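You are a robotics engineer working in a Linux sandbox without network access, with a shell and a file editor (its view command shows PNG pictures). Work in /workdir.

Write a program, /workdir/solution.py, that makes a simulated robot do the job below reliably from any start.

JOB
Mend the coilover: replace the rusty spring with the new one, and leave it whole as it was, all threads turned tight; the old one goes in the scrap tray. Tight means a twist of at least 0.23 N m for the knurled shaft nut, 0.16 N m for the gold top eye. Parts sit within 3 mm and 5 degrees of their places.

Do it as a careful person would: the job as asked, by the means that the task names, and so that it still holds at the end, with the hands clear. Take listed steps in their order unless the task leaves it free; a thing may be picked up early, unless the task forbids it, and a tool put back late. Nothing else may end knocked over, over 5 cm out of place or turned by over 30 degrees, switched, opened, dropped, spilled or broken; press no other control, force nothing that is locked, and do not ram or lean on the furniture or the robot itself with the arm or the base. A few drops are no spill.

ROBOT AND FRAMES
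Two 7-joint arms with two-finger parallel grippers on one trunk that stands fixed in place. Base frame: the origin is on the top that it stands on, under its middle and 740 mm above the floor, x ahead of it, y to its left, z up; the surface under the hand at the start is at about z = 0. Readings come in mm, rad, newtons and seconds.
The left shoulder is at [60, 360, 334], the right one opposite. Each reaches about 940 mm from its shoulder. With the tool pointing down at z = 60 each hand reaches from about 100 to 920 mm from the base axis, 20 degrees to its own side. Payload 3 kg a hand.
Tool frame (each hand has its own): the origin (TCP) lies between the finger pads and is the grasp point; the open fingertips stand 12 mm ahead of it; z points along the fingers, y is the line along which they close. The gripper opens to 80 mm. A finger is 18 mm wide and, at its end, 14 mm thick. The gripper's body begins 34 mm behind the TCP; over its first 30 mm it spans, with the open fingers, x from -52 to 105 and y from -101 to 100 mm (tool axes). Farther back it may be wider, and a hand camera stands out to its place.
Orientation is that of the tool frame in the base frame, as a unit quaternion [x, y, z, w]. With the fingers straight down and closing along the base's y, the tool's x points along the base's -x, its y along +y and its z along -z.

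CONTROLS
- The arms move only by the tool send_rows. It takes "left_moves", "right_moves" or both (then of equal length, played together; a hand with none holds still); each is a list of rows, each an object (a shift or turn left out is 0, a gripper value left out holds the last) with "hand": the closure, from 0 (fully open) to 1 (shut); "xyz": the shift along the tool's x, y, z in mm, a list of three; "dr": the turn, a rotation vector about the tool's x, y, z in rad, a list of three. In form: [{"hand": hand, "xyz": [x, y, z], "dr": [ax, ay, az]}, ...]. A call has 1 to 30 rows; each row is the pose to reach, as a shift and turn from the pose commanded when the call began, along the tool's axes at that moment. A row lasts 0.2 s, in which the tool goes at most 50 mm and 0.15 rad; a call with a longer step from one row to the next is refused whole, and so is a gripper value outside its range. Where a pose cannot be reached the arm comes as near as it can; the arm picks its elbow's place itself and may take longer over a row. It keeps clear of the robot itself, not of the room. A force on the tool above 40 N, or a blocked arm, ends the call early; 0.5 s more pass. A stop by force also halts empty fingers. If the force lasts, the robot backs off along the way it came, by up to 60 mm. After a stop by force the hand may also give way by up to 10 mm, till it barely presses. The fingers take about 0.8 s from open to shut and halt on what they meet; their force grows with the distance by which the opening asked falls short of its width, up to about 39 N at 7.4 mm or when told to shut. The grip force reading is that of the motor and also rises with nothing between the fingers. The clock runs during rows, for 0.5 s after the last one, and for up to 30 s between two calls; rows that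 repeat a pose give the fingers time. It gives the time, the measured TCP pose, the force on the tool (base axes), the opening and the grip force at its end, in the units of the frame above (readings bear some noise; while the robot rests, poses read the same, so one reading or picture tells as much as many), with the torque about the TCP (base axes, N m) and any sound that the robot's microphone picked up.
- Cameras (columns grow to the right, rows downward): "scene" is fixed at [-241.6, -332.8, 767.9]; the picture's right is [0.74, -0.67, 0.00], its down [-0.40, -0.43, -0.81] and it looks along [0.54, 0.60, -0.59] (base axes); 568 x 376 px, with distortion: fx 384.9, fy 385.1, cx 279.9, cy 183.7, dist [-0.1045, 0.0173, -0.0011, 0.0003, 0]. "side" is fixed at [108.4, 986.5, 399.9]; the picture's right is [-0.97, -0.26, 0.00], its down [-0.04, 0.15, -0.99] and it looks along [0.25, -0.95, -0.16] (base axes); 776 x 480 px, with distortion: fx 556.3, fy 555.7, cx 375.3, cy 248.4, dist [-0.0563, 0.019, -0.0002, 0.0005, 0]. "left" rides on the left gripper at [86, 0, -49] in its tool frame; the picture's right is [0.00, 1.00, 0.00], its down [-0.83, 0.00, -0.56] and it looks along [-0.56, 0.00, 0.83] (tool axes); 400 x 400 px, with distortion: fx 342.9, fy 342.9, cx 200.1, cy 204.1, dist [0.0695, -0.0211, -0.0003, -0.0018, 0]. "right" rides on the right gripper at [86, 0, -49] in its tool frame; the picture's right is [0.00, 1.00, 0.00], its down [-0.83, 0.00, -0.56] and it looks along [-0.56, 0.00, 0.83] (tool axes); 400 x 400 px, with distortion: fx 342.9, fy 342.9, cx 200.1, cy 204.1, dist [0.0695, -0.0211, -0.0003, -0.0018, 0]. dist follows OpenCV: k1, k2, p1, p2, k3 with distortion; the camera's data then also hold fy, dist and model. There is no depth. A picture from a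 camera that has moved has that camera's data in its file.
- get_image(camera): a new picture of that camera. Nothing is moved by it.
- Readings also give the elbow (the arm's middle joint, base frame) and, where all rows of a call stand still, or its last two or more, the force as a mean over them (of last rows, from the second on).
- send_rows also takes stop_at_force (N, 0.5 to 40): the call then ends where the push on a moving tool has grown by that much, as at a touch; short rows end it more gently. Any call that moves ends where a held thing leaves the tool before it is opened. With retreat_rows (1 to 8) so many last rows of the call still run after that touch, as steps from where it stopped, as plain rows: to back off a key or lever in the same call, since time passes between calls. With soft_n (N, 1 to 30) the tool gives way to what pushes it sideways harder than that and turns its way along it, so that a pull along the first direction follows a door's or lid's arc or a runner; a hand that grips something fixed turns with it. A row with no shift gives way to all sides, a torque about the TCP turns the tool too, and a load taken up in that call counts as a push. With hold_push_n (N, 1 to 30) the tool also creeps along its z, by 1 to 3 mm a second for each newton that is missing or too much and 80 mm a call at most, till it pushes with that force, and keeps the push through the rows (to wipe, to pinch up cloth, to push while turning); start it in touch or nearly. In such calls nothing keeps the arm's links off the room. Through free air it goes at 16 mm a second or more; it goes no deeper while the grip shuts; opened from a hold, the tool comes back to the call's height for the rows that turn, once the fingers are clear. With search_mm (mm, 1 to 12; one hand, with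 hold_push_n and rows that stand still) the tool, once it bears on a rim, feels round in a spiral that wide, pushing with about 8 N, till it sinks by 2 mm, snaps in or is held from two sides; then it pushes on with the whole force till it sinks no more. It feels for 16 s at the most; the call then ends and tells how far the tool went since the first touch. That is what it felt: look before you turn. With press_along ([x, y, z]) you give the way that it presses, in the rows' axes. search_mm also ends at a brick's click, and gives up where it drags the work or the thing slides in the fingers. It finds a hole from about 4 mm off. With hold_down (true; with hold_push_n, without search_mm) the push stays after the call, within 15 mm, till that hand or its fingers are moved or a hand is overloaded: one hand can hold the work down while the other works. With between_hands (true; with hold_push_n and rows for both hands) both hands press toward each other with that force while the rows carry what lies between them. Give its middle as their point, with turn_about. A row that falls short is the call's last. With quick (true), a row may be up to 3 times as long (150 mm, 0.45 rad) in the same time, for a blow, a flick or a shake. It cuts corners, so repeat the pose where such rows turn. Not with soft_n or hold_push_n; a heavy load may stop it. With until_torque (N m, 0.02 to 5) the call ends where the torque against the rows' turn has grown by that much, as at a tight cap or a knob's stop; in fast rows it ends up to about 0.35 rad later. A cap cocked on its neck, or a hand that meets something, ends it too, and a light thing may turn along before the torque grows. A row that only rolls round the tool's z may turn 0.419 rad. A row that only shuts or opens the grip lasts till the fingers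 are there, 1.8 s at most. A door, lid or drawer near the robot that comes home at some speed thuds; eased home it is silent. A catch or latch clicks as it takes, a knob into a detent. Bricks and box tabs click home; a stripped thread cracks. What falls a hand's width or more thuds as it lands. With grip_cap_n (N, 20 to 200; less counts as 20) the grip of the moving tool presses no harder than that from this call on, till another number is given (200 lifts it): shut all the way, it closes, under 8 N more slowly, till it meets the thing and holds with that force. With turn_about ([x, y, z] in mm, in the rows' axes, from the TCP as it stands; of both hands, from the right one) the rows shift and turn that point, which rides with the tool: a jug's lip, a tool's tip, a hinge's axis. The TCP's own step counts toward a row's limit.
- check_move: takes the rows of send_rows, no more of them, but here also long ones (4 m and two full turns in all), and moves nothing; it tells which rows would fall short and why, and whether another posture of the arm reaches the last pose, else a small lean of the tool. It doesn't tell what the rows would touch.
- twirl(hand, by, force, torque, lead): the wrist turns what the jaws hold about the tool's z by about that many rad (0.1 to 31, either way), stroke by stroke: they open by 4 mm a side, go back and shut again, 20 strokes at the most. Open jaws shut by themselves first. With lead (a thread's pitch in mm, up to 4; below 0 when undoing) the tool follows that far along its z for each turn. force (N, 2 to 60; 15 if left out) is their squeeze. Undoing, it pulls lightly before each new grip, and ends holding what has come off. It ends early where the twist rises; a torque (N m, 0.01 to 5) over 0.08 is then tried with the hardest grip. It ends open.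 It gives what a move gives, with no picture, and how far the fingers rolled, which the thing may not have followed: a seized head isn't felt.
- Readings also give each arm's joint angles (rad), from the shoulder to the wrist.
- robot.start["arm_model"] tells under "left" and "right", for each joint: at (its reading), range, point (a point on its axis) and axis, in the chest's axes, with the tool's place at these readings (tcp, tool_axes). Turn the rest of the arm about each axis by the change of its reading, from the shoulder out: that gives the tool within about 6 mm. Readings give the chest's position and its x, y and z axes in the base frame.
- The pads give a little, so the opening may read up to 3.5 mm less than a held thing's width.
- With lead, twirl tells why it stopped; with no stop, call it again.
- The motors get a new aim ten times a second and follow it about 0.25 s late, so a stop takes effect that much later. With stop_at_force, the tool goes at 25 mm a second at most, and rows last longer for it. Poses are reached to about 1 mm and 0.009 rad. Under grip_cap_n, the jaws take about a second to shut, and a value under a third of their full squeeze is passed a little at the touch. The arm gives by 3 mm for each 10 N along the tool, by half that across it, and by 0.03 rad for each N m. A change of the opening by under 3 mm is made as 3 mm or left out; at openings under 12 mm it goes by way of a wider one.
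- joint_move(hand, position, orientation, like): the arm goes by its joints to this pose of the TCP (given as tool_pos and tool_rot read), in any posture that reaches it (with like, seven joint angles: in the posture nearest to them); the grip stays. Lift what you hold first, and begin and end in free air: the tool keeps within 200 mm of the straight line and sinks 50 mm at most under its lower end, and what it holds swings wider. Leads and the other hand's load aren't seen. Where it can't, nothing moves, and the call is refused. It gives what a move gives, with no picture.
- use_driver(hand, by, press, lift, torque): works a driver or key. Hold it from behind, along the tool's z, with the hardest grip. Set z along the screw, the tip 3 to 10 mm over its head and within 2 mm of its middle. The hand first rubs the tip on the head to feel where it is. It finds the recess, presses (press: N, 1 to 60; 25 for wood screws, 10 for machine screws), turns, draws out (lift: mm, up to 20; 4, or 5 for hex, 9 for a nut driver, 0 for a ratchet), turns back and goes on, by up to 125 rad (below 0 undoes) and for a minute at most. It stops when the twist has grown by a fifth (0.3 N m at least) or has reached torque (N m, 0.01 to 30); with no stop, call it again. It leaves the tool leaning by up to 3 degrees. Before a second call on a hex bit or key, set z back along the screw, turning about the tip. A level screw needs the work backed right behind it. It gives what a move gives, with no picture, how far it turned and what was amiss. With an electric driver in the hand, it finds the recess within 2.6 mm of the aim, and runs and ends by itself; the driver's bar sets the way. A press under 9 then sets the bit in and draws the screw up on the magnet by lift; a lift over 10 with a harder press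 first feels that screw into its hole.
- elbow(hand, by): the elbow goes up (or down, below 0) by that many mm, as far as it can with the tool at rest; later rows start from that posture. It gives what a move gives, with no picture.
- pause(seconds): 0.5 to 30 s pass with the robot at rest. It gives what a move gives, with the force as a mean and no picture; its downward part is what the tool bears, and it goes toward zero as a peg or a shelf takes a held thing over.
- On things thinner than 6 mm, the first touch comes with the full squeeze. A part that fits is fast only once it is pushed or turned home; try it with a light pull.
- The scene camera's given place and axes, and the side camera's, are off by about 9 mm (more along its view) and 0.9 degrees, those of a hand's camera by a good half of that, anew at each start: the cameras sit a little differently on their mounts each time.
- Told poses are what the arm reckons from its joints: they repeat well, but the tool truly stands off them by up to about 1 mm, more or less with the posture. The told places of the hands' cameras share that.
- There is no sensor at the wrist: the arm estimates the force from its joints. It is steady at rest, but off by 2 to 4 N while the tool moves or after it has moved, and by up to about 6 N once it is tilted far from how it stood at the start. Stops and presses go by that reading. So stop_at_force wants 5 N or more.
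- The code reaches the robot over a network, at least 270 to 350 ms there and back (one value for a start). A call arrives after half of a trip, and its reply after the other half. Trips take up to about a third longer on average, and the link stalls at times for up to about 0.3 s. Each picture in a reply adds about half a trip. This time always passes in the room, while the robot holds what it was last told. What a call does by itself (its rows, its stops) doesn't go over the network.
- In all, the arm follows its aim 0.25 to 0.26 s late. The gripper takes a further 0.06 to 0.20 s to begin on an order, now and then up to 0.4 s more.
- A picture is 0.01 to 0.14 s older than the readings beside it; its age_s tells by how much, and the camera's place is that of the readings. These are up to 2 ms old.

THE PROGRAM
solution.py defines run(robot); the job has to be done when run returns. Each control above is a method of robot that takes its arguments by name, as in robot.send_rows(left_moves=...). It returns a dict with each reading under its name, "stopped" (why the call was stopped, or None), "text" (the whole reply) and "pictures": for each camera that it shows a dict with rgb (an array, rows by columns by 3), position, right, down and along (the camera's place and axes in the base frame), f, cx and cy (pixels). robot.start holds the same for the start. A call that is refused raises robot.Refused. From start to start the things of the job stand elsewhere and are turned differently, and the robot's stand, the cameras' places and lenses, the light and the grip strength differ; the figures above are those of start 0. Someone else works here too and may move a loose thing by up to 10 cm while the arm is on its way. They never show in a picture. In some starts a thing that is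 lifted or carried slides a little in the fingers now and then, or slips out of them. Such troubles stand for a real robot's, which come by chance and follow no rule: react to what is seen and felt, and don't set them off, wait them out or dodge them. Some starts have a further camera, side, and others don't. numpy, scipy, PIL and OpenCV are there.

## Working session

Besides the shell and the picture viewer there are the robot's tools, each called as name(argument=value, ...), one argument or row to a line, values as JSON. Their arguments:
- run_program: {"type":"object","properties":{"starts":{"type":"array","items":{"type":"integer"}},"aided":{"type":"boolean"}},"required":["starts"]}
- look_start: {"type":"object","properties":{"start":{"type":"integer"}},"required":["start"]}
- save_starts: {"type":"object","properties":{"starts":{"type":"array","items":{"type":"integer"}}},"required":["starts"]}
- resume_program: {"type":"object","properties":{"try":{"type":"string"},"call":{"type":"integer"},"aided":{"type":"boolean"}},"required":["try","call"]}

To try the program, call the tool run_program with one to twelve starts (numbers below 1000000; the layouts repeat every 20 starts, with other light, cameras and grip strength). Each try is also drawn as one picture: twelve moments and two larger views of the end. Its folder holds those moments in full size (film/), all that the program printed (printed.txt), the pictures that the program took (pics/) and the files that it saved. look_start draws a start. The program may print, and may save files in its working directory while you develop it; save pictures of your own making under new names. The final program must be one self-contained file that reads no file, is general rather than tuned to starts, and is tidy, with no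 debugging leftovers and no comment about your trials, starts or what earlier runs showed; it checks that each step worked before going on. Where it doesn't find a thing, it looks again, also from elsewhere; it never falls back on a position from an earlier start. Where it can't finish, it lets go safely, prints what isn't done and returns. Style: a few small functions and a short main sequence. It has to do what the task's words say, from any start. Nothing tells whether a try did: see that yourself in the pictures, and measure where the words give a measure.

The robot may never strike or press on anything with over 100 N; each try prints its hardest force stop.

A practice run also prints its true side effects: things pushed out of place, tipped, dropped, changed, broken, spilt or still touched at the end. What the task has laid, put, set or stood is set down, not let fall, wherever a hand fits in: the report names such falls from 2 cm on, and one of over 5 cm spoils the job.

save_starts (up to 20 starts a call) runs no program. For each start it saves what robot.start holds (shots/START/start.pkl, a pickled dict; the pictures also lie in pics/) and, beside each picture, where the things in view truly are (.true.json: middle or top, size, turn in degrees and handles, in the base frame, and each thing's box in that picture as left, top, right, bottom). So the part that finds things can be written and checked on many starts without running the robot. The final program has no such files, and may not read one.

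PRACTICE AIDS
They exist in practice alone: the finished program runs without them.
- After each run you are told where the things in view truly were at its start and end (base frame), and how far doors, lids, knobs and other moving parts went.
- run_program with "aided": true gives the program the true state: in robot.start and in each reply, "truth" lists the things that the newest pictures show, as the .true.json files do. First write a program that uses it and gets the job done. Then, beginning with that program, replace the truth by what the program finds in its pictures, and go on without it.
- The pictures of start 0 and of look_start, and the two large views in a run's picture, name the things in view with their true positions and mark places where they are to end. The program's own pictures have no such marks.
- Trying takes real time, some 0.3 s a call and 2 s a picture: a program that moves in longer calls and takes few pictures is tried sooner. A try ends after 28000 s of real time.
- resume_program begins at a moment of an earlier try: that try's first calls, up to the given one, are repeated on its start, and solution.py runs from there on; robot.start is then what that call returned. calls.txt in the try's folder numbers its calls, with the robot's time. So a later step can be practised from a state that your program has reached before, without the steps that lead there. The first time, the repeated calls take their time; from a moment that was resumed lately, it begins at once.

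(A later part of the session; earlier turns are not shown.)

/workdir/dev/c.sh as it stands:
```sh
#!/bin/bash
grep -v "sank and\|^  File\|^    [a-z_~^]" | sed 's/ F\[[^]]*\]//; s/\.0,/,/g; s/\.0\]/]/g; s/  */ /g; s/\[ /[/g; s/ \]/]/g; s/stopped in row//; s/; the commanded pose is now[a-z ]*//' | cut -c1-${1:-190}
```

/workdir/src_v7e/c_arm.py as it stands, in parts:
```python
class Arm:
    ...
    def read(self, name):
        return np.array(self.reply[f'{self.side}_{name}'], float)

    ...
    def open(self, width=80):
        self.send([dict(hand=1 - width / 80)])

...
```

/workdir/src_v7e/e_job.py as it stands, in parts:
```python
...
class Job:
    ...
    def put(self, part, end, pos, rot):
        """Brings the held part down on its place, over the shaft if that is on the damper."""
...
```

run_program(
  starts=[400,401,402,403,412,413,414,415,416,417,418,419],
  aided=true,
)

```text
start 400: the program ran to its end; ended at 1653 s after 790 calls; force stops 1, the hardest at 40 N; side effects: none; picture: runs/053_start400/film.png
truly, at the start (base frame, mm): new spring middle [198.0, 177.0, 13.0], turned 117.0 degrees; red spring coupler middle [318.0, 170.0, 80.0], turned -90.0 degrees; yellow main spring middle [318.0, 170.0, 124.0], turned -90.0 degrees; white spring seat middle [318.0, 170.0, 166.0], turned -90.0 degrees; bronze thrust washer middle [318.0, 170.0, 176.0], turned -90.0 degrees; black top perch middle [318.0, 170.0, 186.0], turned -90.0 degrees; knurled shaft nut middle [318.0, 170.0, 197.0], turned -90.0 degrees; gold top eye middle [318.0, 170.0, 223.0], turned -90.0 degrees; rusty spring middle [318.0, 170.0, 63.0], turned -90.0 degrees; scrap top [322.0, -40.0, 4.0], turned -92.0 degrees; leaflet middle [598.0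, 228.0, 133.0], turned -93.0 degrees
truly, at the end (base frame, mm): new spring middle [318.0, 170.0, 63.0], turned 25.0 degrees; red spring coupler middle [319.0, 170.0, 80.0], turned -92.0 degrees; yellow main spring middle [319.0, 170.0, 124.0], turned -91.0 degrees; white spring seat middle [318.0, 170.0, 166.0], turned -47.0 degrees; bronze thrust washer middle [318.0, 170.0, 176.0], turned -92.0 degrees; black top perch middle [318.0, 170.0, 186.0], turned -93.0 degrees; knurled shaft nut middle [318.0, 170.0, 197.0], turned -103.0 degrees; gold top eye middle [318.0, 170.0, 223.0], turned -94.0 degrees; rusty spring middle [331.0, -38.0, 17.0], turned -105.0 degrees; scrap top [322.0, -40.0, 4.0], turned -92.0 degrees; leaflet middle [598.0, 228.0, 133.0], turned -93.0 degrees; scrap tray middle [322.0, -40.0, 14.0], turned -92.0 degrees
cpu 80 slips 0 BAD 4 FAIL 0 The coilover is mended.

start 401: the program ran to its end; ended at 1519 s after 778 calls; force stops 0; side effects: none; picture: runs/053_start401/film.png
truly, at the start (base frame, mm): new spring middle [133.0, 41.0, 13.0], turned -10.0 degrees; red spring coupler middle [268.0, 70.0, 80.0], turned -90.0 degrees; yellow main spring middle [268.0, 70.0, 124.0], turned -90.0 degrees; white spring seat middle [268.0, 70.0, 166.0], turned -90.0 degrees; bronze thrust washer middle [268.0, 70.0, 176.0], turned -90.0 degrees; black top perch middle [268.0, 70.0, 186.0], turned -90.0 degrees; knurled shaft nut middle [268.0, 70.0, 197.0], turned -90.0 degrees; gold top eye middle [268.0, 70.0, 223.0], turned -90.0 degrees; rusty spring middle [268.0, 70.0, 63.0], turned -90.0 degrees; scrap top [289.0, -202.0, 4.0], turned -112.0 degrees; leaflet middle [510.0, 125.0, 133.0], turned -80.0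 degrees
truly, at the end (base frame, mm): new spring middle [268.0, 70.0, 63.0], turned 19.0 degrees; red spring coupler middle [269.0, 70.0, 80.0], turned -90.0 degrees; yellow main spring middle [269.0, 70.0, 124.0], turned -90.0 degrees; white spring seat middle [269.0, 70.0, 166.0], turned -107.0 degrees; bronze thrust washer middle [268.0, 70.0, 176.0], turned -92.0 degrees; black top perch middle [268.0, 70.0, 186.0], turned -93.0 degrees; knurled shaft nut middle [268.0, 70.0, 197.0], turned -97.0 degrees; gold top eye middle [268.0, 70.0, 223.0], turned -90.0 degrees; rusty spring middle [294.0, -200.0, 17.0], turned 135.0 degrees; scrap top [289.0, -202.0, 4.0], turned -112.0 degrees; leaflet middle [510.0, 125.0, 133.0], turned -80.0 degrees
cpu 71 slips 0 BAD 2 FAIL 0 The coilover is mended.

start 402: the program ran to its end; ended at 2968 s after 1282 calls; force stops 0; side effects: none; picture: runs/053_start402/film.png
truly, at the start (base frame, mm): new spring middle [406.0, 276.0, 13.0], turned 46.0 degrees; red spring coupler middle [368.0, -30.0, 80.0], turned -90.0 degrees; yellow main spring middle [368.0, -30.0, 124.0], turned -90.0 degrees; white spring seat middle [368.0, -30.0, 166.0], turned -90.0 degrees; bronze thrust washer middle [368.0, -30.0, 176.0], turned -90.0 degrees; black top perch middle [368.0, -30.0, 186.0], turned -90.0 degrees; knurled shaft nut middle [368.0, -30.0, 197.0], turned -90.0 degrees; gold top eye middle [368.0, -30.0, 223.0], turned -90.0 degrees; rusty spring middle [368.0, -30.0, 63.0], turned -90.0 degrees; scrap top [388.0, -234.0, 4.0], turned -95.0 degrees; leaflet middle [624.0, 108.0, 133.0], turned -85.0 degrees
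truly, at the end (base frame, mm): new spring middle [368.0, -30.0, 63.0], turned 31.0 degrees; red spring coupler middle [368.0, -30.0, 80.0], turned -91.0 degrees; yellow main spring middle [368.0, -30.0, 124.0], turned -92.0 degrees; white spring seat middle [368.0, -30.0, 166.0], turned -92.0 degrees; bronze thrust washer middle [368.0, -31.0, 176.0], turned -77.0 degrees; black top perch middle [368.0, -30.0, 186.0], turned -93.0 degrees; knurled shaft nut middle [368.0, -30.0, 197.0], turned -98.0 degrees; gold top eye middle [368.0, -30.0, 223.0], turned 89.0 degrees; rusty spring middle [392.0, -234.0, 17.0], turned -106.0 degrees; scrap top [388.0, -234.0, 4.0], turned -95.0 degrees; leaflet middle [630.0, 114.0, 133.0], turned -84.0 degrees; scrap tray middle [388.0, -234.0, 14.0], turned -95.0 degrees
cpu 131 slips 0 BAD 3 FAIL 1 The coilover is mended.

start 403: the program ran to its end; ended at 1642 s after 803 calls; force stops 0; side effects: none; picture: runs/053_start403/film.png
truly, at the start (base frame, mm): new spring middle [220.0, 307.0, 13.0], turned 61.0 degrees; red spring coupler middle [268.0, 170.0, 80.0], turned -90.0 degrees; yellow main spring middle [268.0, 170.0, 124.0], turned -90.0 degrees; white spring seat middle [268.0, 170.0, 166.0], turned -90.0 degrees; bronze thrust washer middle [268.0, 170.0, 176.0], turned -90.0 degrees; black top perch middle [268.0, 170.0, 186.0], turned -90.0 degrees; knurled shaft nut middle [268.0, 170.0, 197.0], turned -90.0 degrees; gold top eye middle [268.0, 170.0, 223.0], turned -90.0 degrees; rusty spring middle [268.0, 170.0, 63.0], turned -90.0 degrees; scrap top [457.0, -21.0, 4.0], turned -118.0 degrees
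truly, at the end (base frame, mm): new spring middle [268.0, 170.0, 63.0], turned -44.0 degrees; red spring coupler middle [268.0, 170.0, 80.0], turned -92.0 degrees; yellow main spring middle [268.0, 170.0, 124.0], turned -91.0 degrees; white spring seat middle [268.0, 170.0, 166.0], turned -76.0 degrees; bronze thrust washer middle [268.0, 170.0, 176.0], turned -93.0 degrees; black top perch middle [268.0, 169.0, 186.0], turned -93.0 degrees; knurled shaft nut middle [268.0, 170.0, 197.0], turned -100.0 degrees; gold top eye middle [268.0, 170.0, 223.0], turned -90.0 degrees; rusty spring middle [459.0, -19.0, 17.0], turned -60.0 degrees; scrap top [457.0, -21.0, 4.0], turned -118.0 degrees
cpu 77 slips 0 BAD 0 FAIL 0 The coilover is mended.

start 412: the program ran to its end; ended at 1678 s after 809 calls; force stops 0; side effects: none; picture: runs/053_start412/film.png
truly, at the start (base frame, mm): new spring middle [246.0, 149.0, 13.0], turned 56.0 degrees; red spring coupler middle [318.0, 20.0, 80.0], turned -90.0 degrees; yellow main spring middle [318.0, 20.0, 124.0], turned -90.0 degrees; white spring seat middle [318.0, 20.0, 166.0], turned -90.0 degrees; bronze thrust washer middle [318.0, 20.0, 176.0], turned -90.0 degrees; black top perch middle [318.0, 20.0, 186.0], turned -90.0 degrees; knurled shaft nut middle [318.0, 20.0, 197.0], turned -90.0 degrees; gold top eye middle [318.0, 20.0, 223.0], turned -90.0 degrees; rusty spring middle [318.0, 20.0, 63.0], turned -90.0 degrees; scrap top [283.0, -164.0, 4.0], turned -90.0 degrees; leaflet middle [546.0, 268.0, 133.0], turned -92.0 degrees
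truly, at the end (base frame, mm): new spring middle [317.0, 20.0, 63.0], turned 54.0 degrees; red spring coupler middle [318.0, 20.0, 80.0], turned -79.0 degrees; yellow main spring middle [318.0, 20.0, 124.0], turned -90.0 degrees; white spring seat middle [318.0, 20.0, 166.0], turned -91.0 degrees; bronze thrust washer middle [318.0, 20.0, 176.0], turned -77.0 degrees; black top perch middle [318.0, 20.0, 186.0], turned -113.0 degrees; knurled shaft nut middle [318.0, 20.0, 197.0], turned -30.0 degrees; gold top eye middle [318.0, 20.0, 223.0], turned -92.0 degrees; rusty spring middle [289.0, -159.0, 17.0], turned 150.0 degrees; scrap top [283.0, -164.0, 4.0], turned -90.0 degrees; scrap tray middle [283.0, -164.0, 14.0], turned -90.0 degrees; leaflet middle [546.0, 268.0, 133.0], turned -92.0 degrees
cpu 70 slips 2 BAD 0 FAIL 0 The coilover is mended.

start 413: the program ran to its end; ended at 1603 s after 781 calls; force stops 0; side effects: none; picture: runs/053_start413/film.png
truly, at the start (base frame, mm): new spring middle [343.0, 136.0, 13.0], turned -154.0 degrees; red spring coupler middle [368.0, 20.0, 80.0], turned -90.0 degrees; yellow main spring middle [368.0, 20.0, 124.0], turned -90.0 degrees; white spring seat middle [368.0, 20.0, 166.0], turned -90.0 degrees; bronze thrust washer middle [368.0, 20.0, 176.0], turned -90.0 degrees; black top perch middle [368.0, 20.0, 186.0], turned -90.0 degrees; knurled shaft nut middle [368.0, 20.0, 197.0], turned -90.0 degrees; gold top eye middle [368.0, 20.0, 223.0], turned -90.0 degrees; rusty spring middle [368.0, 20.0, 63.0], turned -90.0 degrees; scrap top [393.0, -186.0, 4.0], turned -90.0 degrees; leaflet middle [581.0, 182.0, 133.0], turned -88.0 degrees
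truly, at the end (base frame, mm): new spring middle [367.0, 20.0, 63.0], turned -80.0 degrees; red spring coupler middle [368.0, 20.0, 80.0], turned -91.0 degrees; yellow main spring middle [367.0, 21.0, 124.0], turned -91.0 degrees; white spring seat middle [368.0, 20.0, 166.0], turned -92.0 degrees; bronze thrust washer middle [368.0, 20.0, 176.0], turned -94.0 degrees; black top perch middle [368.0, 20.0, 186.0], turned -93.0 degrees; knurled shaft nut middle [368.0, 20.0, 197.0], turned -32.0 degrees; gold top eye middle [368.0, 20.0, 223.0], turned -90.0 degrees; rusty spring middle [395.0, -184.0, 17.0], turned -106.0 degrees; scrap top [393.0, -186.0, 4.0], turned -90.0 degrees; leaflet middle [581.0, 182.0, 133.0], turned -88.0 degrees; scrap tray middle [393.0, -186.0, 14.0], turned -90.0 degrees
cpu 67 slips 0 BAD 0 FAIL 0 The coilover is mended.

start 414: the program ran to its end; ended at 1623 s after 784 calls; force stops 0; side effects: none; picture: runs/053_start414/film.png
truly, at the start (base frame, mm): new spring middle [195.0, 153.0, 13.0], turned 146.0 degrees; red spring coupler middle [268.0, 20.0, 80.0], turned -90.0 degrees; yellow main spring middle [268.0, 20.0, 124.0], turned -90.0 degrees; white spring seat middle [268.0, 20.0, 166.0], turned -90.0 degrees; black top perch middle [268.0, 20.0, 186.0], turned -90.0 degrees; knurled shaft nut middle [268.0, 20.0, 197.0], turned -90.0 degrees; gold top eye middle [268.0, 20.0, 223.0], turned -90.0 degrees; rusty spring middle [268.0, 20.0, 63.0], turned -90.0 degrees; scrap top [443.0, -282.0, 4.0], turned -106.0 degrees; leaflet middle [492.0, 84.0, 133.0], turned -78.0 degrees
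truly, at the end (base frame, mm): new spring middle [267.0, 20.0, 63.0], turned 161.0 degrees; red spring coupler middle [268.0, 20.0, 80.0], turned -91.0 degrees; yellow main spring middle [268.0, 20.0, 124.0], turned -90.0 degrees; white spring seat middle [268.0, 20.0, 166.0], turned -92.0 degrees; black top perch middle [268.0, 21.0, 186.0], turned -93.0 degrees; knurled shaft nut middle [268.0, 20.0, 197.0], turned -111.0 degrees; gold top eye middle [268.0, 20.0, 223.0], turned -92.0 degrees; rusty spring middle [446.0, -279.0, 17.0], turned -180.0 degrees; scrap top [443.0, -282.0, 4.0], turned -106.0 degrees; leaflet middle [492.0, 84.0, 133.0], turned -78.0 degrees
cpu 87 slips 0 BAD 0 FAIL 0 The coilover is mended.

start 415: the program ran to its end; ended at 1770 s after 803 calls; force stops 0; side effects: none; picture: runs/053_start415/film.png
truly, at the start (base frame, mm): new spring middle [211.0, 135.0, 13.0], turned -122.0 degrees; red spring coupler middle [318.0, 70.0, 80.0], turned -90.0 degrees; yellow main spring middle [318.0, 70.0, 124.0], turned -90.0 degrees; white spring seat middle [318.0, 70.0, 166.0], turned -90.0 degrees; bronze thrust washer middle [318.0, 70.0, 176.0], turned -90.0 degrees; black top perch middle [318.0, 70.0, 186.0], turned -90.0 degrees; knurled shaft nut middle [318.0, 70.0, 197.0], turned -90.0 degrees; gold top eye middle [318.0, 70.0, 223.0], turned -90.0 degrees; rusty spring middle [318.0, 70.0, 63.0], turned -90.0 degrees; scrap top [407.0, -167.0, 4.0], turned -123.0 degrees; leaflet middle [601.0, 277.0, 133.0], turned -97.0 degrees
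truly, at the end (base frame, mm): new spring middle [318.0, 70.0, 63.0], turned -153.0 degrees; red spring coupler middle [318.0, 70.0, 80.0], turned -91.0 degrees; yellow main spring middle [318.0, 70.0, 124.0], turned -88.0 degrees; white spring seat middle [318.0, 70.0, 166.0], turned -59.0 degrees; bronze thrust washer middle [318.0, 70.0, 176.0], turned -92.0 degrees; black top perch middle [318.0, 70.0, 186.0], turned -94.0 degrees; knurled shaft nut middle [318.0, 70.0, 197.0], turned -97.0 degrees; gold top eye middle [318.0, 70.0, 223.0], turned -87.0 degrees; rusty spring middle [413.0, -170.0, 17.0], turned -45.0 degrees; scrap top [407.0, -167.0, 4.0], turned -123.0 degrees; scrap tray middle [407.0, -167.0, 14.0], turned -123.0 degrees
cpu 73 slips 0 BAD 0 FAIL 0 The coilover is mended.

start 416: the program ran to its end; ended at 2405 s after 1087 calls; force stops 0; side effects: none; picture: runs/053_start416/film.png
truly, at the start (base frame, mm): new spring middle [69.0, 170.0, 13.0], turned 131.0 degrees; red spring coupler middle [218.0, 70.0, 80.0], turned -90.0 degrees; yellow main spring middle [218.0, 70.0, 124.0], turned -90.0 degrees; white spring seat middle [218.0, 70.0, 166.0], turned -90.0 degrees; bronze thrust washer middle [218.0, 70.0, 176.0], turned -90.0 degrees; black top perch middle [218.0, 70.0, 186.0], turned -90.0 degrees; knurled shaft nut middle [218.0, 70.0, 197.0], turned -90.0 degrees; gold top eye middle [218.0, 70.0, 223.0], turned -90.0 degrees; rusty spring middle [218.0, 70.0, 63.0], turned -90.0 degrees; scrap top [261.0, -142.0, 4.0], turned -67.0 degrees
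truly, at the end (base frame, mm): new spring middle [218.0, 70.0, 63.0], turned -171.0 degrees; red spring coupler middle [218.0, 70.0, 80.0], turned -91.0 degrees; yellow main spring middle [218.0, 71.0, 124.0], turned -91.0 degrees; white spring seat middle [218.0, 70.0, 166.0], turned -106.0 degrees; bronze thrust washer middle [218.0, 70.0, 176.0], turned -62.0 degrees; black top perch middle [218.0, 70.0, 186.0], turned -152.0 degrees; knurled shaft nut middle [218.0, 70.0, 197.0], turned 156.0 degrees; gold top eye middle [218.0, 70.0, 223.0], turned -90.0 degrees; rusty spring middle [268.0, -144.0, 17.0], turned 168.0 degrees; scrap top [261.0, -142.0, 4.0], turned -67.0 degrees; scrap tray middle [261.0, -142.0, 14.0], turned -67.0 degrees; leaflet middle [504.0, 257.0, 133.0], turned -96.0 degrees
cpu 107 slips 3 BAD 11 FAIL 0 The coilover is mended.

start 417: the program ran to its end; ended at 2120 s after 929 calls; force stops 1, the hardest at 40 N; side effects: none; picture: runs/053_start417/film.png
truly, at the start (base frame, mm): new spring middle [330.0, 176.0, 13.0], turned -46.0 degrees; red spring coupler middle [368.0, 70.0, 80.0], turned -90.0 degrees; yellow main spring middle [368.0, 70.0, 124.0], turned -90.0 degrees; white spring seat middle [368.0, 70.0, 166.0], turned -90.0 degrees; bronze thrust washer middle [368.0, 70.0, 176.0], turned -90.0 degrees; black top perch middle [368.0, 70.0, 186.0], turned -90.0 degrees; knurled shaft nut middle [368.0, 70.0, 197.0], turned -90.0 degrees; gold top eye middle [368.0, 70.0, 223.0], turned -90.0 degrees; rusty spring middle [368.0, 70.0, 63.0], turned -90.0 degrees; scrap top [449.0, -212.0, 4.0], turned -72.0 degrees; leaflet middle [533.0, 245.0, 133.0], turned -83.0 degrees
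truly, at the end (base frame, mm): new spring middle [368.0, 70.0, 63.0], turned -45.0 degrees; red spring coupler middle [368.0, 70.0, 80.0], turned -92.0 degrees; yellow main spring middle [368.0, 70.0, 124.0], turned -121.0 degrees; white spring seat middle [368.0, 69.0, 166.0], turned -91.0 degrees; bronze thrust washer middle [368.0, 71.0, 176.0], turned -92.0 degrees; black top perch middle [368.0, 71.0, 186.0], turned -64.0 degrees; knurled shaft nut middle [368.0, 70.0, 197.0], turned -98.0 degrees; gold top eye middle [368.0, 70.0, 223.0], turned -89.0 degrees; rusty spring middle [453.0, -212.0, 17.0], turned -135.0 degrees; scrap top [449.0, -212.0, 4.0], turned -72.0 degrees; leaflet middle [533.0, 245.0, 133.0], turned -83.0 degrees
cpu 109 slips 3 BAD 2 FAIL 0 The coilover is mended.

start 418: the program ran to its end; ended at 1569 s after 776 calls; force stops 0; side effects: none; picture: runs/053_start418/film.png
truly, at the start (base frame, mm): new spring middle [410.0, 192.0, 13.0], turned 36.0 degrees; red spring coupler middle [368.0, 70.0, 80.0], turned -90.0 degrees; yellow main spring middle [368.0, 70.0, 124.0], turned -90.0 degrees; white spring seat middle [368.0, 70.0, 166.0], turned -90.0 degrees; bronze thrust washer middle [368.0, 70.0, 176.0], turned -90.0 degrees; black top perch middle [368.0, 70.0, 186.0], turned -90.0 degrees; knurled shaft nut middle [368.0, 70.0, 197.0], turned -90.0 degrees; gold top eye middle [368.0, 70.0, 223.0], turned -90.0 degrees; rusty spring middle [368.0, 70.0, 63.0], turned -90.0 degrees; scrap top [485.0, -212.0, 4.0], turned -107.0 degrees
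truly, at the end (base frame, mm): new spring middle [368.0, 70.0, 63.0], turned 18.0 degrees; red spring coupler middle [368.0, 70.0, 80.0], turned -93.0 degrees; yellow main spring middle [368.0, 71.0, 124.0], turned -91.0 degrees; white spring seat middle [368.0, 70.0, 166.0], turned -92.0 degrees; bronze thrust washer middle [368.0, 70.0, 176.0], turned -92.0 degrees; black top perch middle [369.0, 70.0, 186.0], turned -79.0 degrees; knurled shaft nut middle [368.0, 70.0, 197.0], turned -109.0 degrees; gold top eye middle [368.0, 70.0, 223.0], turned -92.0 degrees; rusty spring middle [492.0, -210.0, 17.0], turned -45.0 degrees; scrap top [485.0, -212.0, 4.0], turned -107.0 degrees; leaflet middle [642.0, 110.0, 133.0], turned -99.0 degrees
cpu 57 slips 0 BAD 0 FAIL 0 The coilover is mended.

start 419: the program ran to its end; ended at 1569 s after 782 calls; force stops 0; side effects: none; picture: runs/053_start419/film.png
truly, at the start (base frame, mm): new spring middle [260.0, 193.0, 13.0], turned -89.0 degrees; red spring coupler middle [268.0, 70.0, 80.0], turned -90.0 degrees; yellow main spring middle [268.0, 70.0, 124.0], turned -90.0 degrees; white spring seat middle [268.0, 70.0, 166.0], turned -90.0 degrees; bronze thrust washer middle [268.0, 70.0, 176.0], turned -90.0 degrees; black top perch middle [268.0, 70.0, 186.0], turned -90.0 degrees; knurled shaft nut middle [268.0, 70.0, 197.0], turned -90.0 degrees; gold top eye middle [268.0, 70.0, 223.0], turned -90.0 degrees; rusty spring middle [268.0, 70.0, 63.0], turned -90.0 degrees; scrap top [213.0, -181.0, 4.0], turned -69.0 degrees; leaflet middle [527.0, 361.0, 133.0], turned -102.0 degrees
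truly, at the end (base frame, mm): new spring middle [268.0, 70.0, 63.0], turned -91.0 degrees; red spring coupler middle [268.0, 70.0, 80.0], turned -75.0 degrees; yellow main spring middle [268.0, 70.0, 124.0], turned -104.0 degrees; white spring seat middle [269.0, 70.0, 166.0], turned -92.0 degrees; bronze thrust washer middle [268.0, 70.0, 176.0], turned -92.0 degrees; black top perch middle [268.0, 70.0, 186.0], turned -78.0 degrees; knurled shaft nut middle [268.0, 70.0, 197.0], turned -162.0 degrees; gold top eye middle [268.0, 70.0, 223.0], turned -90.0 degrees; rusty spring middle [219.0, -178.0, 17.0], turned -134.0 degrees; scrap top [213.0, -181.0, 4.0], turned -69.0 degrees
cpu 61 slips 1 BAD 0 FAIL 0 The coilover is mended.
```

```bash
cd /workdir; for s in 412 413 416 419 418; do echo == $s; grep -n "nut" -A0 runs/053_start$s/log.txt | tail -0; awk '/plan nut damper/{f=1} /look eye/{if(f&&g)exit} f{print} /tighten/{if(f)g=1}' runs/053_start$s/log.txt | dev/c.sh 330 | grep -v "^look\|plan" ; done
```

```text
== 412
 pick t1364 r255/0 [177.9 -40. 13.6] w30.0 [([178, -40, 5], -43, 0)] dev 0 0
 put t1379 r267/0 [318.4 20.7 214.3] w29.0 [([318, 20, 206], -22, 0)] dev 1 3
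 start t1384 r177/0 [319.3 20.1 214.1] w29.0 M -0.18 [([318, 20, 205], -112, 0)] axis [318.4 20.1]
 run_down t1498 r292/0 [318.6 20.1 205.5] w29.0 M -0.04 [([318, 20, 197], 4, 0)] axis [318.4 20.1]
289:29.0:0.21 285:29.0:0.09 281:29.0:0.12 277:29.0:0.22 273:29.0:0.26 269:29.0:0.23 265:29.0:0.16 261:29.0:0.44 258:29.0:0.32 254:29.2:0.51 249:29.8:0.40 tighten t1509 r249/0 [318.9 20.8 205.2] w29.8 M 0.4 [([318, 20, 197], -30, 0)] axis [318.4 20.1]
== 413
 pick t1284 r240/0 [258.9 139.7 14.1] w29.2 [([260, 141, 5], -46, 0)] dev 9 19
 put t1307 r265/0 [367.8 19.6 214.4] w29.2 [([368, 20, 206], -24, 0)] dev 0 0
 start t1311 r175/0 [367.3 20. 214.2] w29.2 M -0.19 [([368, 20, 205], -114, 0)] axis [367.4 20.]
 run_down t1423 r293/0 [367.8 20.3 205.7] w29.2 M -0.25 [([368, 20, 197], 4, 0)] axis [367.4 20.]
289:29.2:-0.09 285:29.2:0.02 281:29.2:0.15 277:29.2:0.06 273:29.2:0.00 269:29.2:0.01 265:29.2:0.19 261:29.2:0.26 258:29.2:0.21 254:29.2:0.26 249:29.8:0.17 245:30.0:0.14 241:30.2:0.19 237:30.4:0.15 233:30.0:-0.26 tighten t1439 r233/0 [367.9 20.1 205.6] w30.0 M -0.26 [([368, 20, 197], -32, 0)] axis [367.4 20.]
== 416
 pick t1612 r285/0 [479.4 -102.8 14.] w29.1 [([479, -101, 5], -75, 0)] dev 1 2
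 STOP t1614 [480.2 -102.5 150.6]  5 (right hand): the held thing left the tool[]
 put RAISED it slipped out of the fingers t1614 r285/0 [480.2 -102.5 150.6] w0.0 [([473, -100, 7], 77, 171)] dev 0 1
knurled shaft nut: it slipped out of the fingers
 pick t1677 r210/0 [471.4 -100.9 13.5] w30.1 [([473, -100, 5], 81, 180)] dev 2 4
 put t1691 r270/0 [218.1 68.4 212.6] w30.1 [([219, 70, 204], 140, 180)] dev 2 9
 start RAISED the thread did not catch t1694 r180/0 [218.2 69.2 217.4] w30.1 M -0.15 [([220, 69, 209], 50, 179)] axis [217.6 70.]
 put t1704 r210/0 [472.9 -98.9 13.3] w30.1 [([474, -99, 5], 80, 180)] dev 2 3
knurled shaft nut: the thread did not catch
 pick t1774 r285/0 [473.3 -100.3 13.6] w29.9 [([473, -99, 5], 80, 180)] dev 2 4
 put t1789 r270/0 [218. 68.1 212.7] w29.8 [([219, 70, 204], 64, 180)] dev 3 11
 pick t1828 r265/-70 [217.3 69.8 237.4] w29.9 [([218, 69, 229], 64, 180)] dev 1 7
 put t1842 r135/52 [384.6 -284.3 14.7] w29.9 [([380, -279, 20], 172, 58)] dev 1 8
 pick t1938 r270/0 [390.7 -297.2 13.5] w29.1 [([391, -296, 5], 164, 0)] dev 1 0
 put t1954 r270/0 [217.6 69.1 214.2] w29.1 [([218, 70, 206], 163, 0)] dev 7 23
 start t1958 r180/0 [216.8 69.9 213.8] w29.1 M 0.17 [([218, 70, 205], 73, 0)] axis [217.6 70.]
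 run_down t2066 r292/0 [217.4 70.2 205.7] w29.1 M -0.09 [([218, 70, 197], -176, 0)] axis [217.6 70.]
288:29.1:0.13 284:29.1:0.21 280:29.1:0.23 277:29.1:0.07 273:29.1:0.33 269:29.1:0.40 265:29.1:0.57 261:29.2:0.43 257:29.6:0.48 253:29.9:0.17 249:30.1:0.39 tighten t2078 r249/0 [217.6 69.8 205.6] w30.1 M 0.39 [([218, 70, 197], 156, 0)] axis [217.6 70.]
== 419
 pick t1274 r315/0 [325.5 -63.1 13.7] w30.0 [([326, -64, 5], -100, 0)] dev 22 25
 put t1288 r270/0 [268.3 70. 214.6] w29.2 [([268, 70, 206], -161, 0)] dev 3 8
 start t1292 r180/0 [268.5 69.9 214.3] w29.2 M -0.12 [([268, 70, 205], 109, 0)] axis [268. 70.]
 run_down t1403 r293/0 [268.2 70.4 205.8] w28.9 M 0.0 [([268, 70, 197], -140, 0)] axis [268. 70.]
289:28.9:0.19 285:28.9:0.21 281:28.9:0.37 277:28.9:0.35 273:29.2:0.54 270:29.2:0.75 266:29.2:0.63 262:29.6:0.41 257:30.0:0.27 tighten t1413 r257/0 [268.3 70. 205.7] w30.0 M 0.27 [([268, 70, 197], -162, 0)] axis [268. 70.]
== 418
 pick t1260 r210/0 [279.9 -19.7 13.4] w30.2 [([280, -20, 5], -164, 0)] dev 0 0
 put t1274 r270/0 [368.3 69.2 214.4] w30.2 [([368, 70, 206], -104, 0)] dev 0 0
 start t1278 r180/0 [367.9 69.5 214.] w30.2 M 0.0 [([368, 70, 205], 166, 0)] axis [368.5 69.8]
 run_down t1391 r292/0 [368.2 70. 205.6] w30.2 M 0.17 [([368, 70, 197], -82, 0)] axis [368.5 69.8]
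289:30.2:0.22 285:30.2:0.25 281:30.2:0.20 277:30.0:0.18 272:29.7:0.24 269:29.1:0.15 265:29.1:0.30 261:29.1:0.34 257:29.1:0.55 253:29.1:0.59 249:29.1:0.82 245:29.4:0.54 241:30.0:0.72 tighten t1405 r241/0 [368.4 70. 205.4] w30.0 M 0.72 [([368, 70, 197], -109, 0)] axis [368.5 69.8]
```

```bash
cd /workdir; grep -v "^   undo\|^   put  t\|^   pick  t" runs/053_start402/log.txt | dev/c.sh 150 | tail -n +14 | head -110
```

```text
look perch t525 r60/0 0.55 [360. 158.8 6.] tilt 0 err [-1. -0.2 0.] tt 0 
look washer t545 r0/0 0.59 [367.5 -30.1 176.] tilt 0 err [-0.5 -0.1 0.] tt 0 
 plan washer table () r285/0 > [220 120 0] 285/0
look washer t591 r75/0 0.75 [218.8 118.7 4.] tilt 0 err [-1.2 -1.3 0.] tt 0 
look seat t612 r0/0 0.64 [367.4 -30.7 166.] tilt 0 err [-0.6 -0.7 0.] tt 0 
 plan seat table () r285/0 > [280 200 0] 285/0
look seat t660 r60/0 0.88 [278.5 199.4 6.] tilt 0 err [-0.5 -0.6 0.] tt 0 
look main t675 r90/72 0.71 [367.5 -32.1 124.] tilt 0 err [-0.5 -2.1 0.] tt 0 
 plan main tower () r90/72 > [540 -180 0] 120/72
look main t706 r120/72 0.78 [539. -177.3 40.] tilt 0 err [-0. -1.3 0.] tt 0 
look coupler t716 r90/72 0.49 [367.4 -31.2 80.] tilt 0 err [-0.6 -1.2 0.] tt 0 
 plan coupler tower () r90/72 > [539. -177.3 76.] 120/72
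look coupler t746 r120/72 0.72 [538.5 -176.9 84.] tilt 0 err [-0.5 -0.9 0.] tt 0 
look rusty t755 r90/72 0.40 [367. -31.9 63.] tilt 0 err [-0. -1.9 0.] tt 0 
 plan rusty tower () r90/72 > [538.5 -176.9 88.] 120/72
look rusty t785 r120/72 0.59 [538.3 -176.7 101.] tilt 0 err [0.3 -1.7 0.] tt 0 
look rusty t806 r120/0 0.59 [537.6 -176.3 101.] tilt 0 err [-0.4 -1.3 0.] tt 0 
 plan rusty tray () r255/0 > [391.4 -234.6 4.] 210/0
look rusty t851 r30/0 0.50 [390.8 -235.3 17.] tilt 0 err [-1.2 -1.3 0.] tt 0 
look new t885 r60/0 0.65 [404.7 275.4 13.] tilt 0 err [-1.3 -0.6 0.] tt 0 
 plan new damper () r240/0 > [538.8 -175.6 88.] 255/0
look new t928 r120/72 0.74 [539.1 -176.1 101.] tilt 0 err [0.1 -1.1 0.] tt 0 
 plan new damper () r120/72 > [367.4 -31.2 50.] 90/72
look new t960 r90/72 0.53 [367.8 -33. 63.] tilt 0 err [-0.2 -2. 0.] tt 0 
look coupler t968 r120/72 0.70 [538.6 -176.5 84.] tilt 0 err [-0.4 -0.5 0.] tt 0 
 plan coupler damper () r120/72 > [367.4 -31.2 72.] 90/72
look coupler t999 r90/72 0.54 [368. -30.9 80.] tilt 0 err [0. -0.9 0.] tt 0 
look main t1007 r120/72 0.78 [539. -177.2 40.] tilt 0 err [-0. -1.2 0.] tt 0 
 plan main damper () r120/72 > [367.4 -31.2 84.] 90/72
look main t1038 r90/72 0.72 [367.5 -32.3 124.] tilt 0 err [-0.5 -2.3 0.] tt 0 
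look seat t1057 r60/0 0.87 [278.5 199.6 6.] tilt 0 err [-0.5 -0.4 0.] tt 0 
 plan seat damper () r285/0 > [367.8 -30. 160.] 285/0
look seat t1103 r0/0 0.63 [367.4 -30.9 166.] tilt 0 err [-0.6 -0.9 0.] tt 0 
look washer t1123 r75/0 0.73 [218.9 118.9 4.] tilt 0 err [-1.1 -1.1 0.] tt 0 
 plan washer damper () r270/0 > [367.8 -30. 172.] 285/0
look washer t1189 r0/0 0.59 [367.3 -30.7 176.] tilt 0 err [-0.7 0.3 0.] tt 0 
look perch t1207 r60/0 0.55 [360.3 158.5 6.] tilt 0 err [-0.7 -0.5 0.] tt 0 
 plan perch damper () r270/0 > [367.8 -30. 180.] 285/0
look perch t1253 r0/0 0.71 [367.4 -30.9 186.] tilt 0 err [-0.6 -0.9 0.] tt 0 
look nut t1271 r135/0 0.53 [279.1 78.2 5.] tilt 0 err [-0.9 -1.8 0.] tt 0 
 plan nut damper () r285/0 > [367.8 -30. 192.] 270/0
 start t1305 r180/0 [368.3 -29.9 214.2] w29.1 M 0.26 [([368, -30, 205], -180, 0)] axis [367.8 -30.]
 run_down t1413 r292/0 [368.1 -30.7 206.] w29.1 M 0.1 [([368, -30, 197], -68, 0)] axis [367.8 -30.]
289:29.1:0.21 285:29.1:0.28 281:29.1:0.38 277:29.1:0.53 273:29.1:0.41 269:29.1:0.67 265:29.1:0.47 262:29.1:0.67 258:29.4:0.68 253:29.7:0.46 249:30.0:0
look nut t1439 r0/0 0.74 [367.8 -30.5 197.] tilt 0 err [-0.2 -0.5 0.] tt 0 
look eye t1456 r45/0 0.41 [257.8 -43.6 20.] tilt 0 err [-3.2 -2.6 0.] tt 0 dh 4 BAD
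 plan eye damper () r200/0 > [367.8 -30. 203.] 270/0
 start t1486 r180/0 [368.1 -29.6 235.5] w13.8 M -0.04 [([373, -30, 228], -180, 1)] axis [367.8 -30.]
 STOP t1488 [368.1 -29.6 235.4] ['heard: thud']
 run_down RAISED it has come off the shaft t1493 r359/0 [367.8 -29.7 235.4] w0.0 M 0.08 [([519, -28, 20], 175, 0)] axis [367.8 -30.]
gold top eye: it has come off the shaft
look eye t1507 r180/0 0.13 [378.6 -54. 21.4] tilt 81 err [-140.4 -26. 1.4] tt 0 dh -40 BAD
 furnish [array([3.6, -0.6]), array([9.2, 0.8])]
look eye t1558 r120/0 0.47 [519.4 -28.5 20.] tilt 0 err [0.4 -0.5 0.] tt 0 dh 7 
 plan eye damper () None
look eye t1577 r285/0 0.47 [518.7 -28.3 20.] tilt 0 err [-0.3 -0.3 0.] tt 0 dh -9 
 plan eye table ([-7],) l331/50 > [260 -20 0] 330/50
 pick RAISED something is in the way of the fingers t1599 l331/49 [518.1 -28.4 144.9] w51.9 [([519, -28, 20], 175, 0)] dev 2 6
gold top eye: something is in the way of the fingers
look eye t1635 r285/0 0.51 [518.7 -28. 20.] tilt 0 err [-0.3 0. 0.] tt 0 dh 2 
 plan eye damper () None
look eye t1655 r285/0 0.47 [519.1 -28.2 20.] tilt 0 err [0.1 -0.2 0.] tt 0 dh 3 
 plan eye table ([-7],) None
 drag eye None
 drawn False t1655 r285/0 [531.5 -76.1 190.1] w80.1 [([519, -28, 20], 175, 0)]
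gold top eye: there is no way to take it from where it lies
look eye t1682 r120/0 0.41 [518.9 -28.3 20.] tilt 0 err [-0.1 -0.3 0.] tt 0 dh -9 
 plan eye damper () None
 drag eye None
 drawn False t1682 r120/0 [493. 15.6 189.6] w80.1 [([519, -28, 20], 175, 0)]
gold top eye: there is no way to take it from where it lies
look eye t1709 r285/0 0.51 [519.2 -28. 20.] tilt 0 err [0.2 -0. 0.] tt 0 dh 0 
 plan eye damper () None
look eye t1733 r120/0 0.42 [519.2 -28.6 20.] tilt 0 err [0.2 -0.6 0.] tt 0 dh -9 
 plan eye table ([-7],) l330/50 > [260 -20 0] 330/50
 pick RAISED something is in the way of the fingers t1754 l330/49 [518.5 -29.3 145.3] w51.9 [([519, -28, 20], 175, 0)] dev 2 7
gold top eye: something is in the way of the fingers
look eye t1792 r120/0 0.49 [518.9 -28.2 20.] tilt 0 err [-0.1 -0.2 0.] tt 0 dh -10 
 plan eye damper () None
look eye t1817 r285/0 0.50 [518.6 -28.1 20.] tilt 0 err [-0.4 -0.1 0.] tt 0 dh -6 
 plan eye table ([-7],) None
 drag eye None
 drawn False t1817 r285/0 [532.1 -76.9 189.9] w80.1 [([519, -28, 20], 175, 0)]
gold top eye: there is no way to take it from where it lies
look eye t1844 r120/0 0.41 [518.9 -28.5 20.] tilt 0 err [-0.1 -0.5 0.] tt 0 dh -8 
 plan eye damper () None
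 drag eye None
 drawn False t1844 r120/0 [494.1 15.2 189.7] w80.1 [([519, -28, 20], 175, 0)]
gold top eye: there is no way to take it from where it lies
look eye t1871 r285/0 0.45 [518.8 -28.6 20.] tilt 0 err [-0.2 -0.6 0.] tt 0 dh -6 
 plan eye damper () None
look eye t1900 r120/0 0.42 [519.1 -28. 20.] tilt 0 err [0.1 -0. 0.] tt 0 dh 5 
 plan eye table ([-7],) l330/50 > [260 -20 0] 330/50
 pick RAISED something is in the way of the fingers t1921 l331/50 [519.3 -28.9 144.7] w51.9 [([519, -28, 20], 175, 0)] dev 1 4
gold top eye: something is in the way of the fingers
look eye t1959 r120/0 0.47 [518.8 -28.4 20.] tilt 0 err [-0.2 -0.4 0.] tt 0 dh -9 
 plan eye damper () None
look eye t1983 r285/0 0.45 [518.9 -28.4 20.] tilt 0 err [-0.1 -0.4 0.] tt 0 dh -9 
 plan eye table ([-7],) None
 drag eye None
 drawn False t1983 r285/0 [531.4 -76.7 190.2] w80.1 [([519, -28, 20], 175, 0)]
gold top eye: there is no way to take it from where it lies
look eye t2010 r135/0 0.40 [519.1 -28.5 20.] tilt 0 err [0.1 -0.5 0.] tt 0 dh -7 
 plan eye damper () None
 drag eye None
 drawn False t2010 r135/0 [483.8 7.6 189.9] w80.1 [([519, -28, 20], 175, 0)]
gold top eye: there is no way to take it from where it lies
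look eye t2035 r285/0 0.46 [518.9 -28.5 20.] tilt 0 err [-0.1 -0.5 0.] tt 0 dh -8 
 plan eye damper () None
look eye t2058 r285/0 0.47 [519.1 -28.2 20.] tilt 0 err [0.1 -0.2 0.] tt 0 dh 5 
```

```bash
cd /workdir; awk '/look eye t1456/{f=1} f' runs/053_start402/log.txt | dev/c.sh 200 | head -5; echo ...; awk '/look eye t2058/{f=1} f' runs/053_start402/log.txt | grep -v "^look\|None\|no way\|drawn False" | dev/c.sh 170 | tail -32; awk '$0 ~ /14(7[5-9]|8[0-9]|9[0-3])\./' runs/053_start402/calls.txt | cut -c1-200 | head -20
```

```text
look eye t1456 r45/0 0.41 [257.8 -43.6 20.] tilt 0 err [-3.2 -2.6 0.] tt 0 dh 4 BAD
 plan eye damper () r200/0 > [367.8 -30. 203.] 270/0
 pick t1474 r200/0 [256.9 -44.2 27.4] w13.8 [([261, -43, 20], -160, 0)] dev 5 5
 put t1482 r270/0 [367.8 -29.9 235.5] w13.8 [([368, -25, 228], -90, 1)] dev 2 10
 start t1486 r180/0 [368.1 -29.6 235.5] w13.8 M -0.04 [([373, -30, 228], -180, 1)] axis [367.8 -30.]
...
 plan eye table ([-7],) l331/50 > [260 -20 0] 330/50
 pick RAISED something is in the way of the fingers t2079 l330/50 [518.6 -27.7 146.2] w51.9 [([519, -28, 20], 175, 0)] dev 0 3
gold top eye: something is in the way of the fingers
 plan eye table ([-7],) l328/35 > [260 -20 0] 330/35
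 pick RAISED something is in the way of the fingers t2259 l328/35 [520.6 -27.7 38.] w51.9 [([519, -28, 20], 175, 0)] dev 22 25
gold top eye: something is in the way of the fingers
 plan eye table ([-7],) l331/50 > [260 -20 0] 330/50
 pick RAISED something is in the way of the fingers t2446 l332/50 [519.8 -29.5 143.6] w51.9 [([519, -28, 20], 175, 0)] dev 6 15
gold top eye: something is in the way of the fingers
 plan eye table ([-7],) l332/50 > [260 -20 0] 330/50
 pick RAISED something is in the way of the fingers t2679 l332/49 [518.8 -28.2 143.4] w51.9 [([519, -28, 20], 175, 0)] dev 1 1
gold top eye: something is in the way of the fingers
 plan eye table ([-7],) l329/35 > [260 -20 0] 330/35
 pick t2789 l328/35 [520.4 -27.2 29.2] w13.8 [([521, -27, 20], 147, 3)] dev 28 37
 put t2799 l330/35 [258.2 -21.8 29.] w13.8 [([259, -22, 20], 149, 3)] dev 0 0
 plan eye damper () r325/0 > [367.8 -30. 203.] 270/0
 pick t2853 r325/0 [257.4 -23.7 27.2] w13.8 [([257, -24, 20], 145, 1)] dev 12 15
 put t2860 r270/0 [367.8 -30.4 235.6] w13.8 [([368, -30, 228], 90, 0)] dev 2 8
 start t2864 r180/0 [367.4 -30. 235.3] w13.8 M 0.15 [([368, -30, 228], 0, 0)] axis [367.8 -30.]
 run_down t2938 r293/0 [367.9 -30.3 230.1] w13.8 M -0.09 [([368, -30, 223], 113, 0)] axis [367.8 -30.]
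289:13.8:0.05 285:13.8:0.27 281:13.8:0.21 277:13.8:0.37 273:13.8:0.27 269:13.8:0.31 266:14.1:0.39 262:14.4:0.51 258:15.3:0.83 tighten t2947 r258/0 [367.8 -29.9 230.] w15.
The coilover is mended.
712 1477.0 s send_rows
713 1479.8 s send_rows
714 1480.8 s send_rows
715 1482.4 s send_rows
716 1484.2 s send_rows
717 1485.2 s send_rows
718 1486.2 s send_rows
719 1488.1 s send_rows
720 1490.7 s send_rows
721 1491.7 s send_rows
722 1493.2 s send_rows
```

```bash
cd /workdir; cat > dev/s_eye.py <<'E'
import glob,re,sys,numpy as np
num=lambda s:np.array([float(x) for x in re.findall(r'-?\d+\.?\d*',s)])
rows=[]
for f in sorted(sum([glob.glob('runs/%s_*/log.txt'%r) for r in sys.argv[1:]],[])):
    L=open(f).read().split('\n'); spot=None; first=True
    for i,l in enumerate(L):
        if l.startswith('  plan eye table') and '>' in l: spot=num(l.split('>')[1].split(']')[0])[:2]; first=True
        if l.startswith('  plan eye damper') and '>' in l:
            lk=[x for x in L[:i] if x.startswith('look eye')][-1]
            m=re.match(r'look eye t\d+ (\S+) (\S+) \[(.*?)\] tilt (\d+) err \[(.*?)\]',lk)
            if not m: continue
            seen,err=num(m[3])[:2],num(m[5])[:2]; true=seen-err
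            nxt=L[i+1:i+8]; put=[x for x in nxt if x.startswith('   put  ')]; st=[x for x in nxt if x.startswith('   start')]
            if not put or not st: continue
            pt=re.search(r'\(\[(.*?)\]',put[0]); ax=re.search(r'axis \[(.*?)\]',st[0])
            off=num(pt[1])[:2]-num(ax[1]) if pt else np.full(2,np.nan)
            res='miss' if 'RAISED' in st[0] else 'fell' if any('come off' in x for x in nxt) else 'ok'
            print(f[5:17],'1st' if first else 'ret',m[1],m[2],'look',err.round(1),'memo',(spot-true).round(1) if spot is not None else None,'off',off.round(1),res); first=False
E
python3 dev/s_eye.py 043 044 053 | sed 's/_start/ /; s/  */ /g'
```

```text
043 260 1st r120/20 0.46 look [-0.9 0.5] memo [-1. 0.] off [-0.3 -0.1] ok
043 261 1st r120/0 0.55 look [0.2 1.1] memo [ 2. -1.] off [0. 0.1] ok
043 262 1st r60/0 0.42 look [-2. -3.5] memo [0. 0.] off [-0.2 4.3] miss
043 262 ret r45/0 0.36 look [-1. 1.] memo [-2. 3.] off [-0.2 0.3] ok
043 263 1st r75/0 0.50 look [-0.2 -0.4] memo [-1. 0.] off [0.2 0.1] ok
043 266 1st r255/0 0.38 look [ 1.8 -0.2] memo [-1. -2.] off [0.1 3.3] ok
043 266 1st r225/0 0.59 look [-0.3 -1.8] memo [-1. 0.] off [ 104.1 -147.7] ok
043 266 ret r195/0 0.46 look [ 0.5 -1.1] memo [ 38. -15.] off [0.1 0.3] ok
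043 268 1st r90/0 0.55 look [-0.7 -0.5] memo [-1. 1.] off [-0.1 0.1] miss
043 268 ret r90/0 0.49 look [-0.3 0.1] memo [4. 3.] off [-0.1 0.1] ok
043 269 1st r60/0 0.48 look [-0.9 1.5] memo [-1. 0.] off [-0.9 -3.3] miss
043 269 ret r60/0 0.43 look [-0.5 2.1] memo [-2. 2.] off [ 0.1 -0.3] ok
043 272 1st r60/0 0.53 look [-1.7 -0.8] memo [ 0. -1.] off [0.9 0. ] ok
043 273 1st r315/0 0.46 look [-1.5 -0.3] memo [-3. 5.] off [-150.1 -38.7] ok
043 273 ret r315/0 0.49 look [-0.6 0.2] memo [ 2. -1.] off [-0.1 0.3] ok
043 274 1st r120/0 0.44 look [2.1 0.5] memo [2. 2.] off [-0.3 -2.4] miss
043 274 ret r75/0 0.58 look [0.6 1.5] memo [ 182. -278.] off [-89.3 138.6] ok
043 274 ret r75/0 0.56 look [0.8 0.9] memo [ 178. -282.] off [-0.3 -0.4] ok
043 276 1st r120/20 0.44 look [ 1. -1.7] memo [0. 0.] off [0.3 0.2] ok
043 279 1st r165/35 0.41 look [-0.4 -0.6] memo [0. 0.] off [0.1 0. ] ok
044 280 1st r285/0 0.59 look [0.4 3. ] memo [ 219. -381.] off [-117.1 13.4] miss
044 280 ret r210/20 0.47 look [0.1 1.7] memo [ 222. -397.] off [-0.1 1.4] miss
044 280 ret r150/0 0.42 look [-1.3 1.4] memo [ 220. -398.] off [-0.1 0.4] ok
044 283 1st r60/0 0.51 look [-0.4 -0.7] memo [-2. 0.] off [ 0.4 -0.1] ok
044 284 1st r90/0 0.52 look [-1. 0.8] memo [1. 0.] off [-0.1 -0.1] ok
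044 285 1st r75/0 0.54 look [1.1 0.1] memo [0. 1.] off [-0.5 0.2] ok
044 287 1st r60/0 0.51 look [-0.2 0.3] memo [ 1. -3.] off [0. 0.1] ok
044 290 1st r75/0 0.46 look [-1.3 0.1] memo [ 0. -2.] off [0.1 0.8] ok
044 291 1st r90/0 0.53 look [ 0.3 -1.2] memo [-1. 0.] off [ 0.7 -0.1] miss
044 291 ret r285/0 0.51 look [-0.3 -0.5] memo [-1. 8.] off [-0.3 -0.1] ok
044 294 1st r120/0 0.45 look [-0.3 0.1] memo [0. 0.] off [0.8 0.6] ok
044 295 1st r0/0 0.52 look [-1.2 -0.7] memo [-1. -1.] off [0.2 0. ] ok
044 297 1st r120/0 0.51 look [-1.3 0. ] memo [-1. 0.] off [0. 0.1] ok
044 298 1st r90/0 0.50 look [ 0. -1.1] memo [ 0. -1.] off [1. 3.1] ok
053 400 1st r120/20 0.44 look [ 0.1 -0.7] memo [0. 1.] off [-0.1 0.1] ok
053 401 1st r120/0 0.59 look [ 0.5 -0.9] memo [0. 0.] off [0.2 0.1] ok
053 402 1st r45/0 0.41 look [-3.2 -2.6] memo [-1. 1.] off [0.2 5. ] fell
053 402 1st r315/20 0.46 look [-0.7 -1.7] memo [1. 1.] off [0.2 0. ] ok
053 403 1st r60/0 0.51 look [-1.5 0.8] memo [1. 0.] off [0.5 0. ] ok
053 412 1st r60/0 0.50 look [0.1 0.2] memo [ 2. -1.] off [-0.4 -0.1] ok
053 413 1st r135/0 0.48 look [-1.5 0.1] memo [-1. -1.] off [0.6 0. ] ok
053 414 1st r120/0 0.51 look [ 0.2 -0.3] memo [1. 1.] off [-0.1 -0.2] ok
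053 415 1st r0/0 0.51 look [-0. 1.4] memo [-1. -1.] off [ 0.1 -0.1] ok
053 416 1st r120/0 0.51 look [-0.3 -1.4] memo [-1. -1.] off [1.4 6. ] miss
053 416 ret r30/0 0.55 look [-1.1 -1.5] memo [ 0. -5.] off [0.4 2. ] miss
053 416 ret r195/0 0.58 look [-0.6 -1.4] memo [ 1. -4.] off [0.4 0. ] ok
053 417 1st r75/0 0.56 look [-1.1 0.6] memo [ 3. -51.] off [-0.1 0. ] ok
053 418 1st r90/0 0.50 look [ 1.4 -0.6] memo [0. 0.] off [-0.5 0.2] ok
053 419 1st r195/0 0.51 look [0.2 1.2] memo [-1. -1.] off [0. 0.] ok
```

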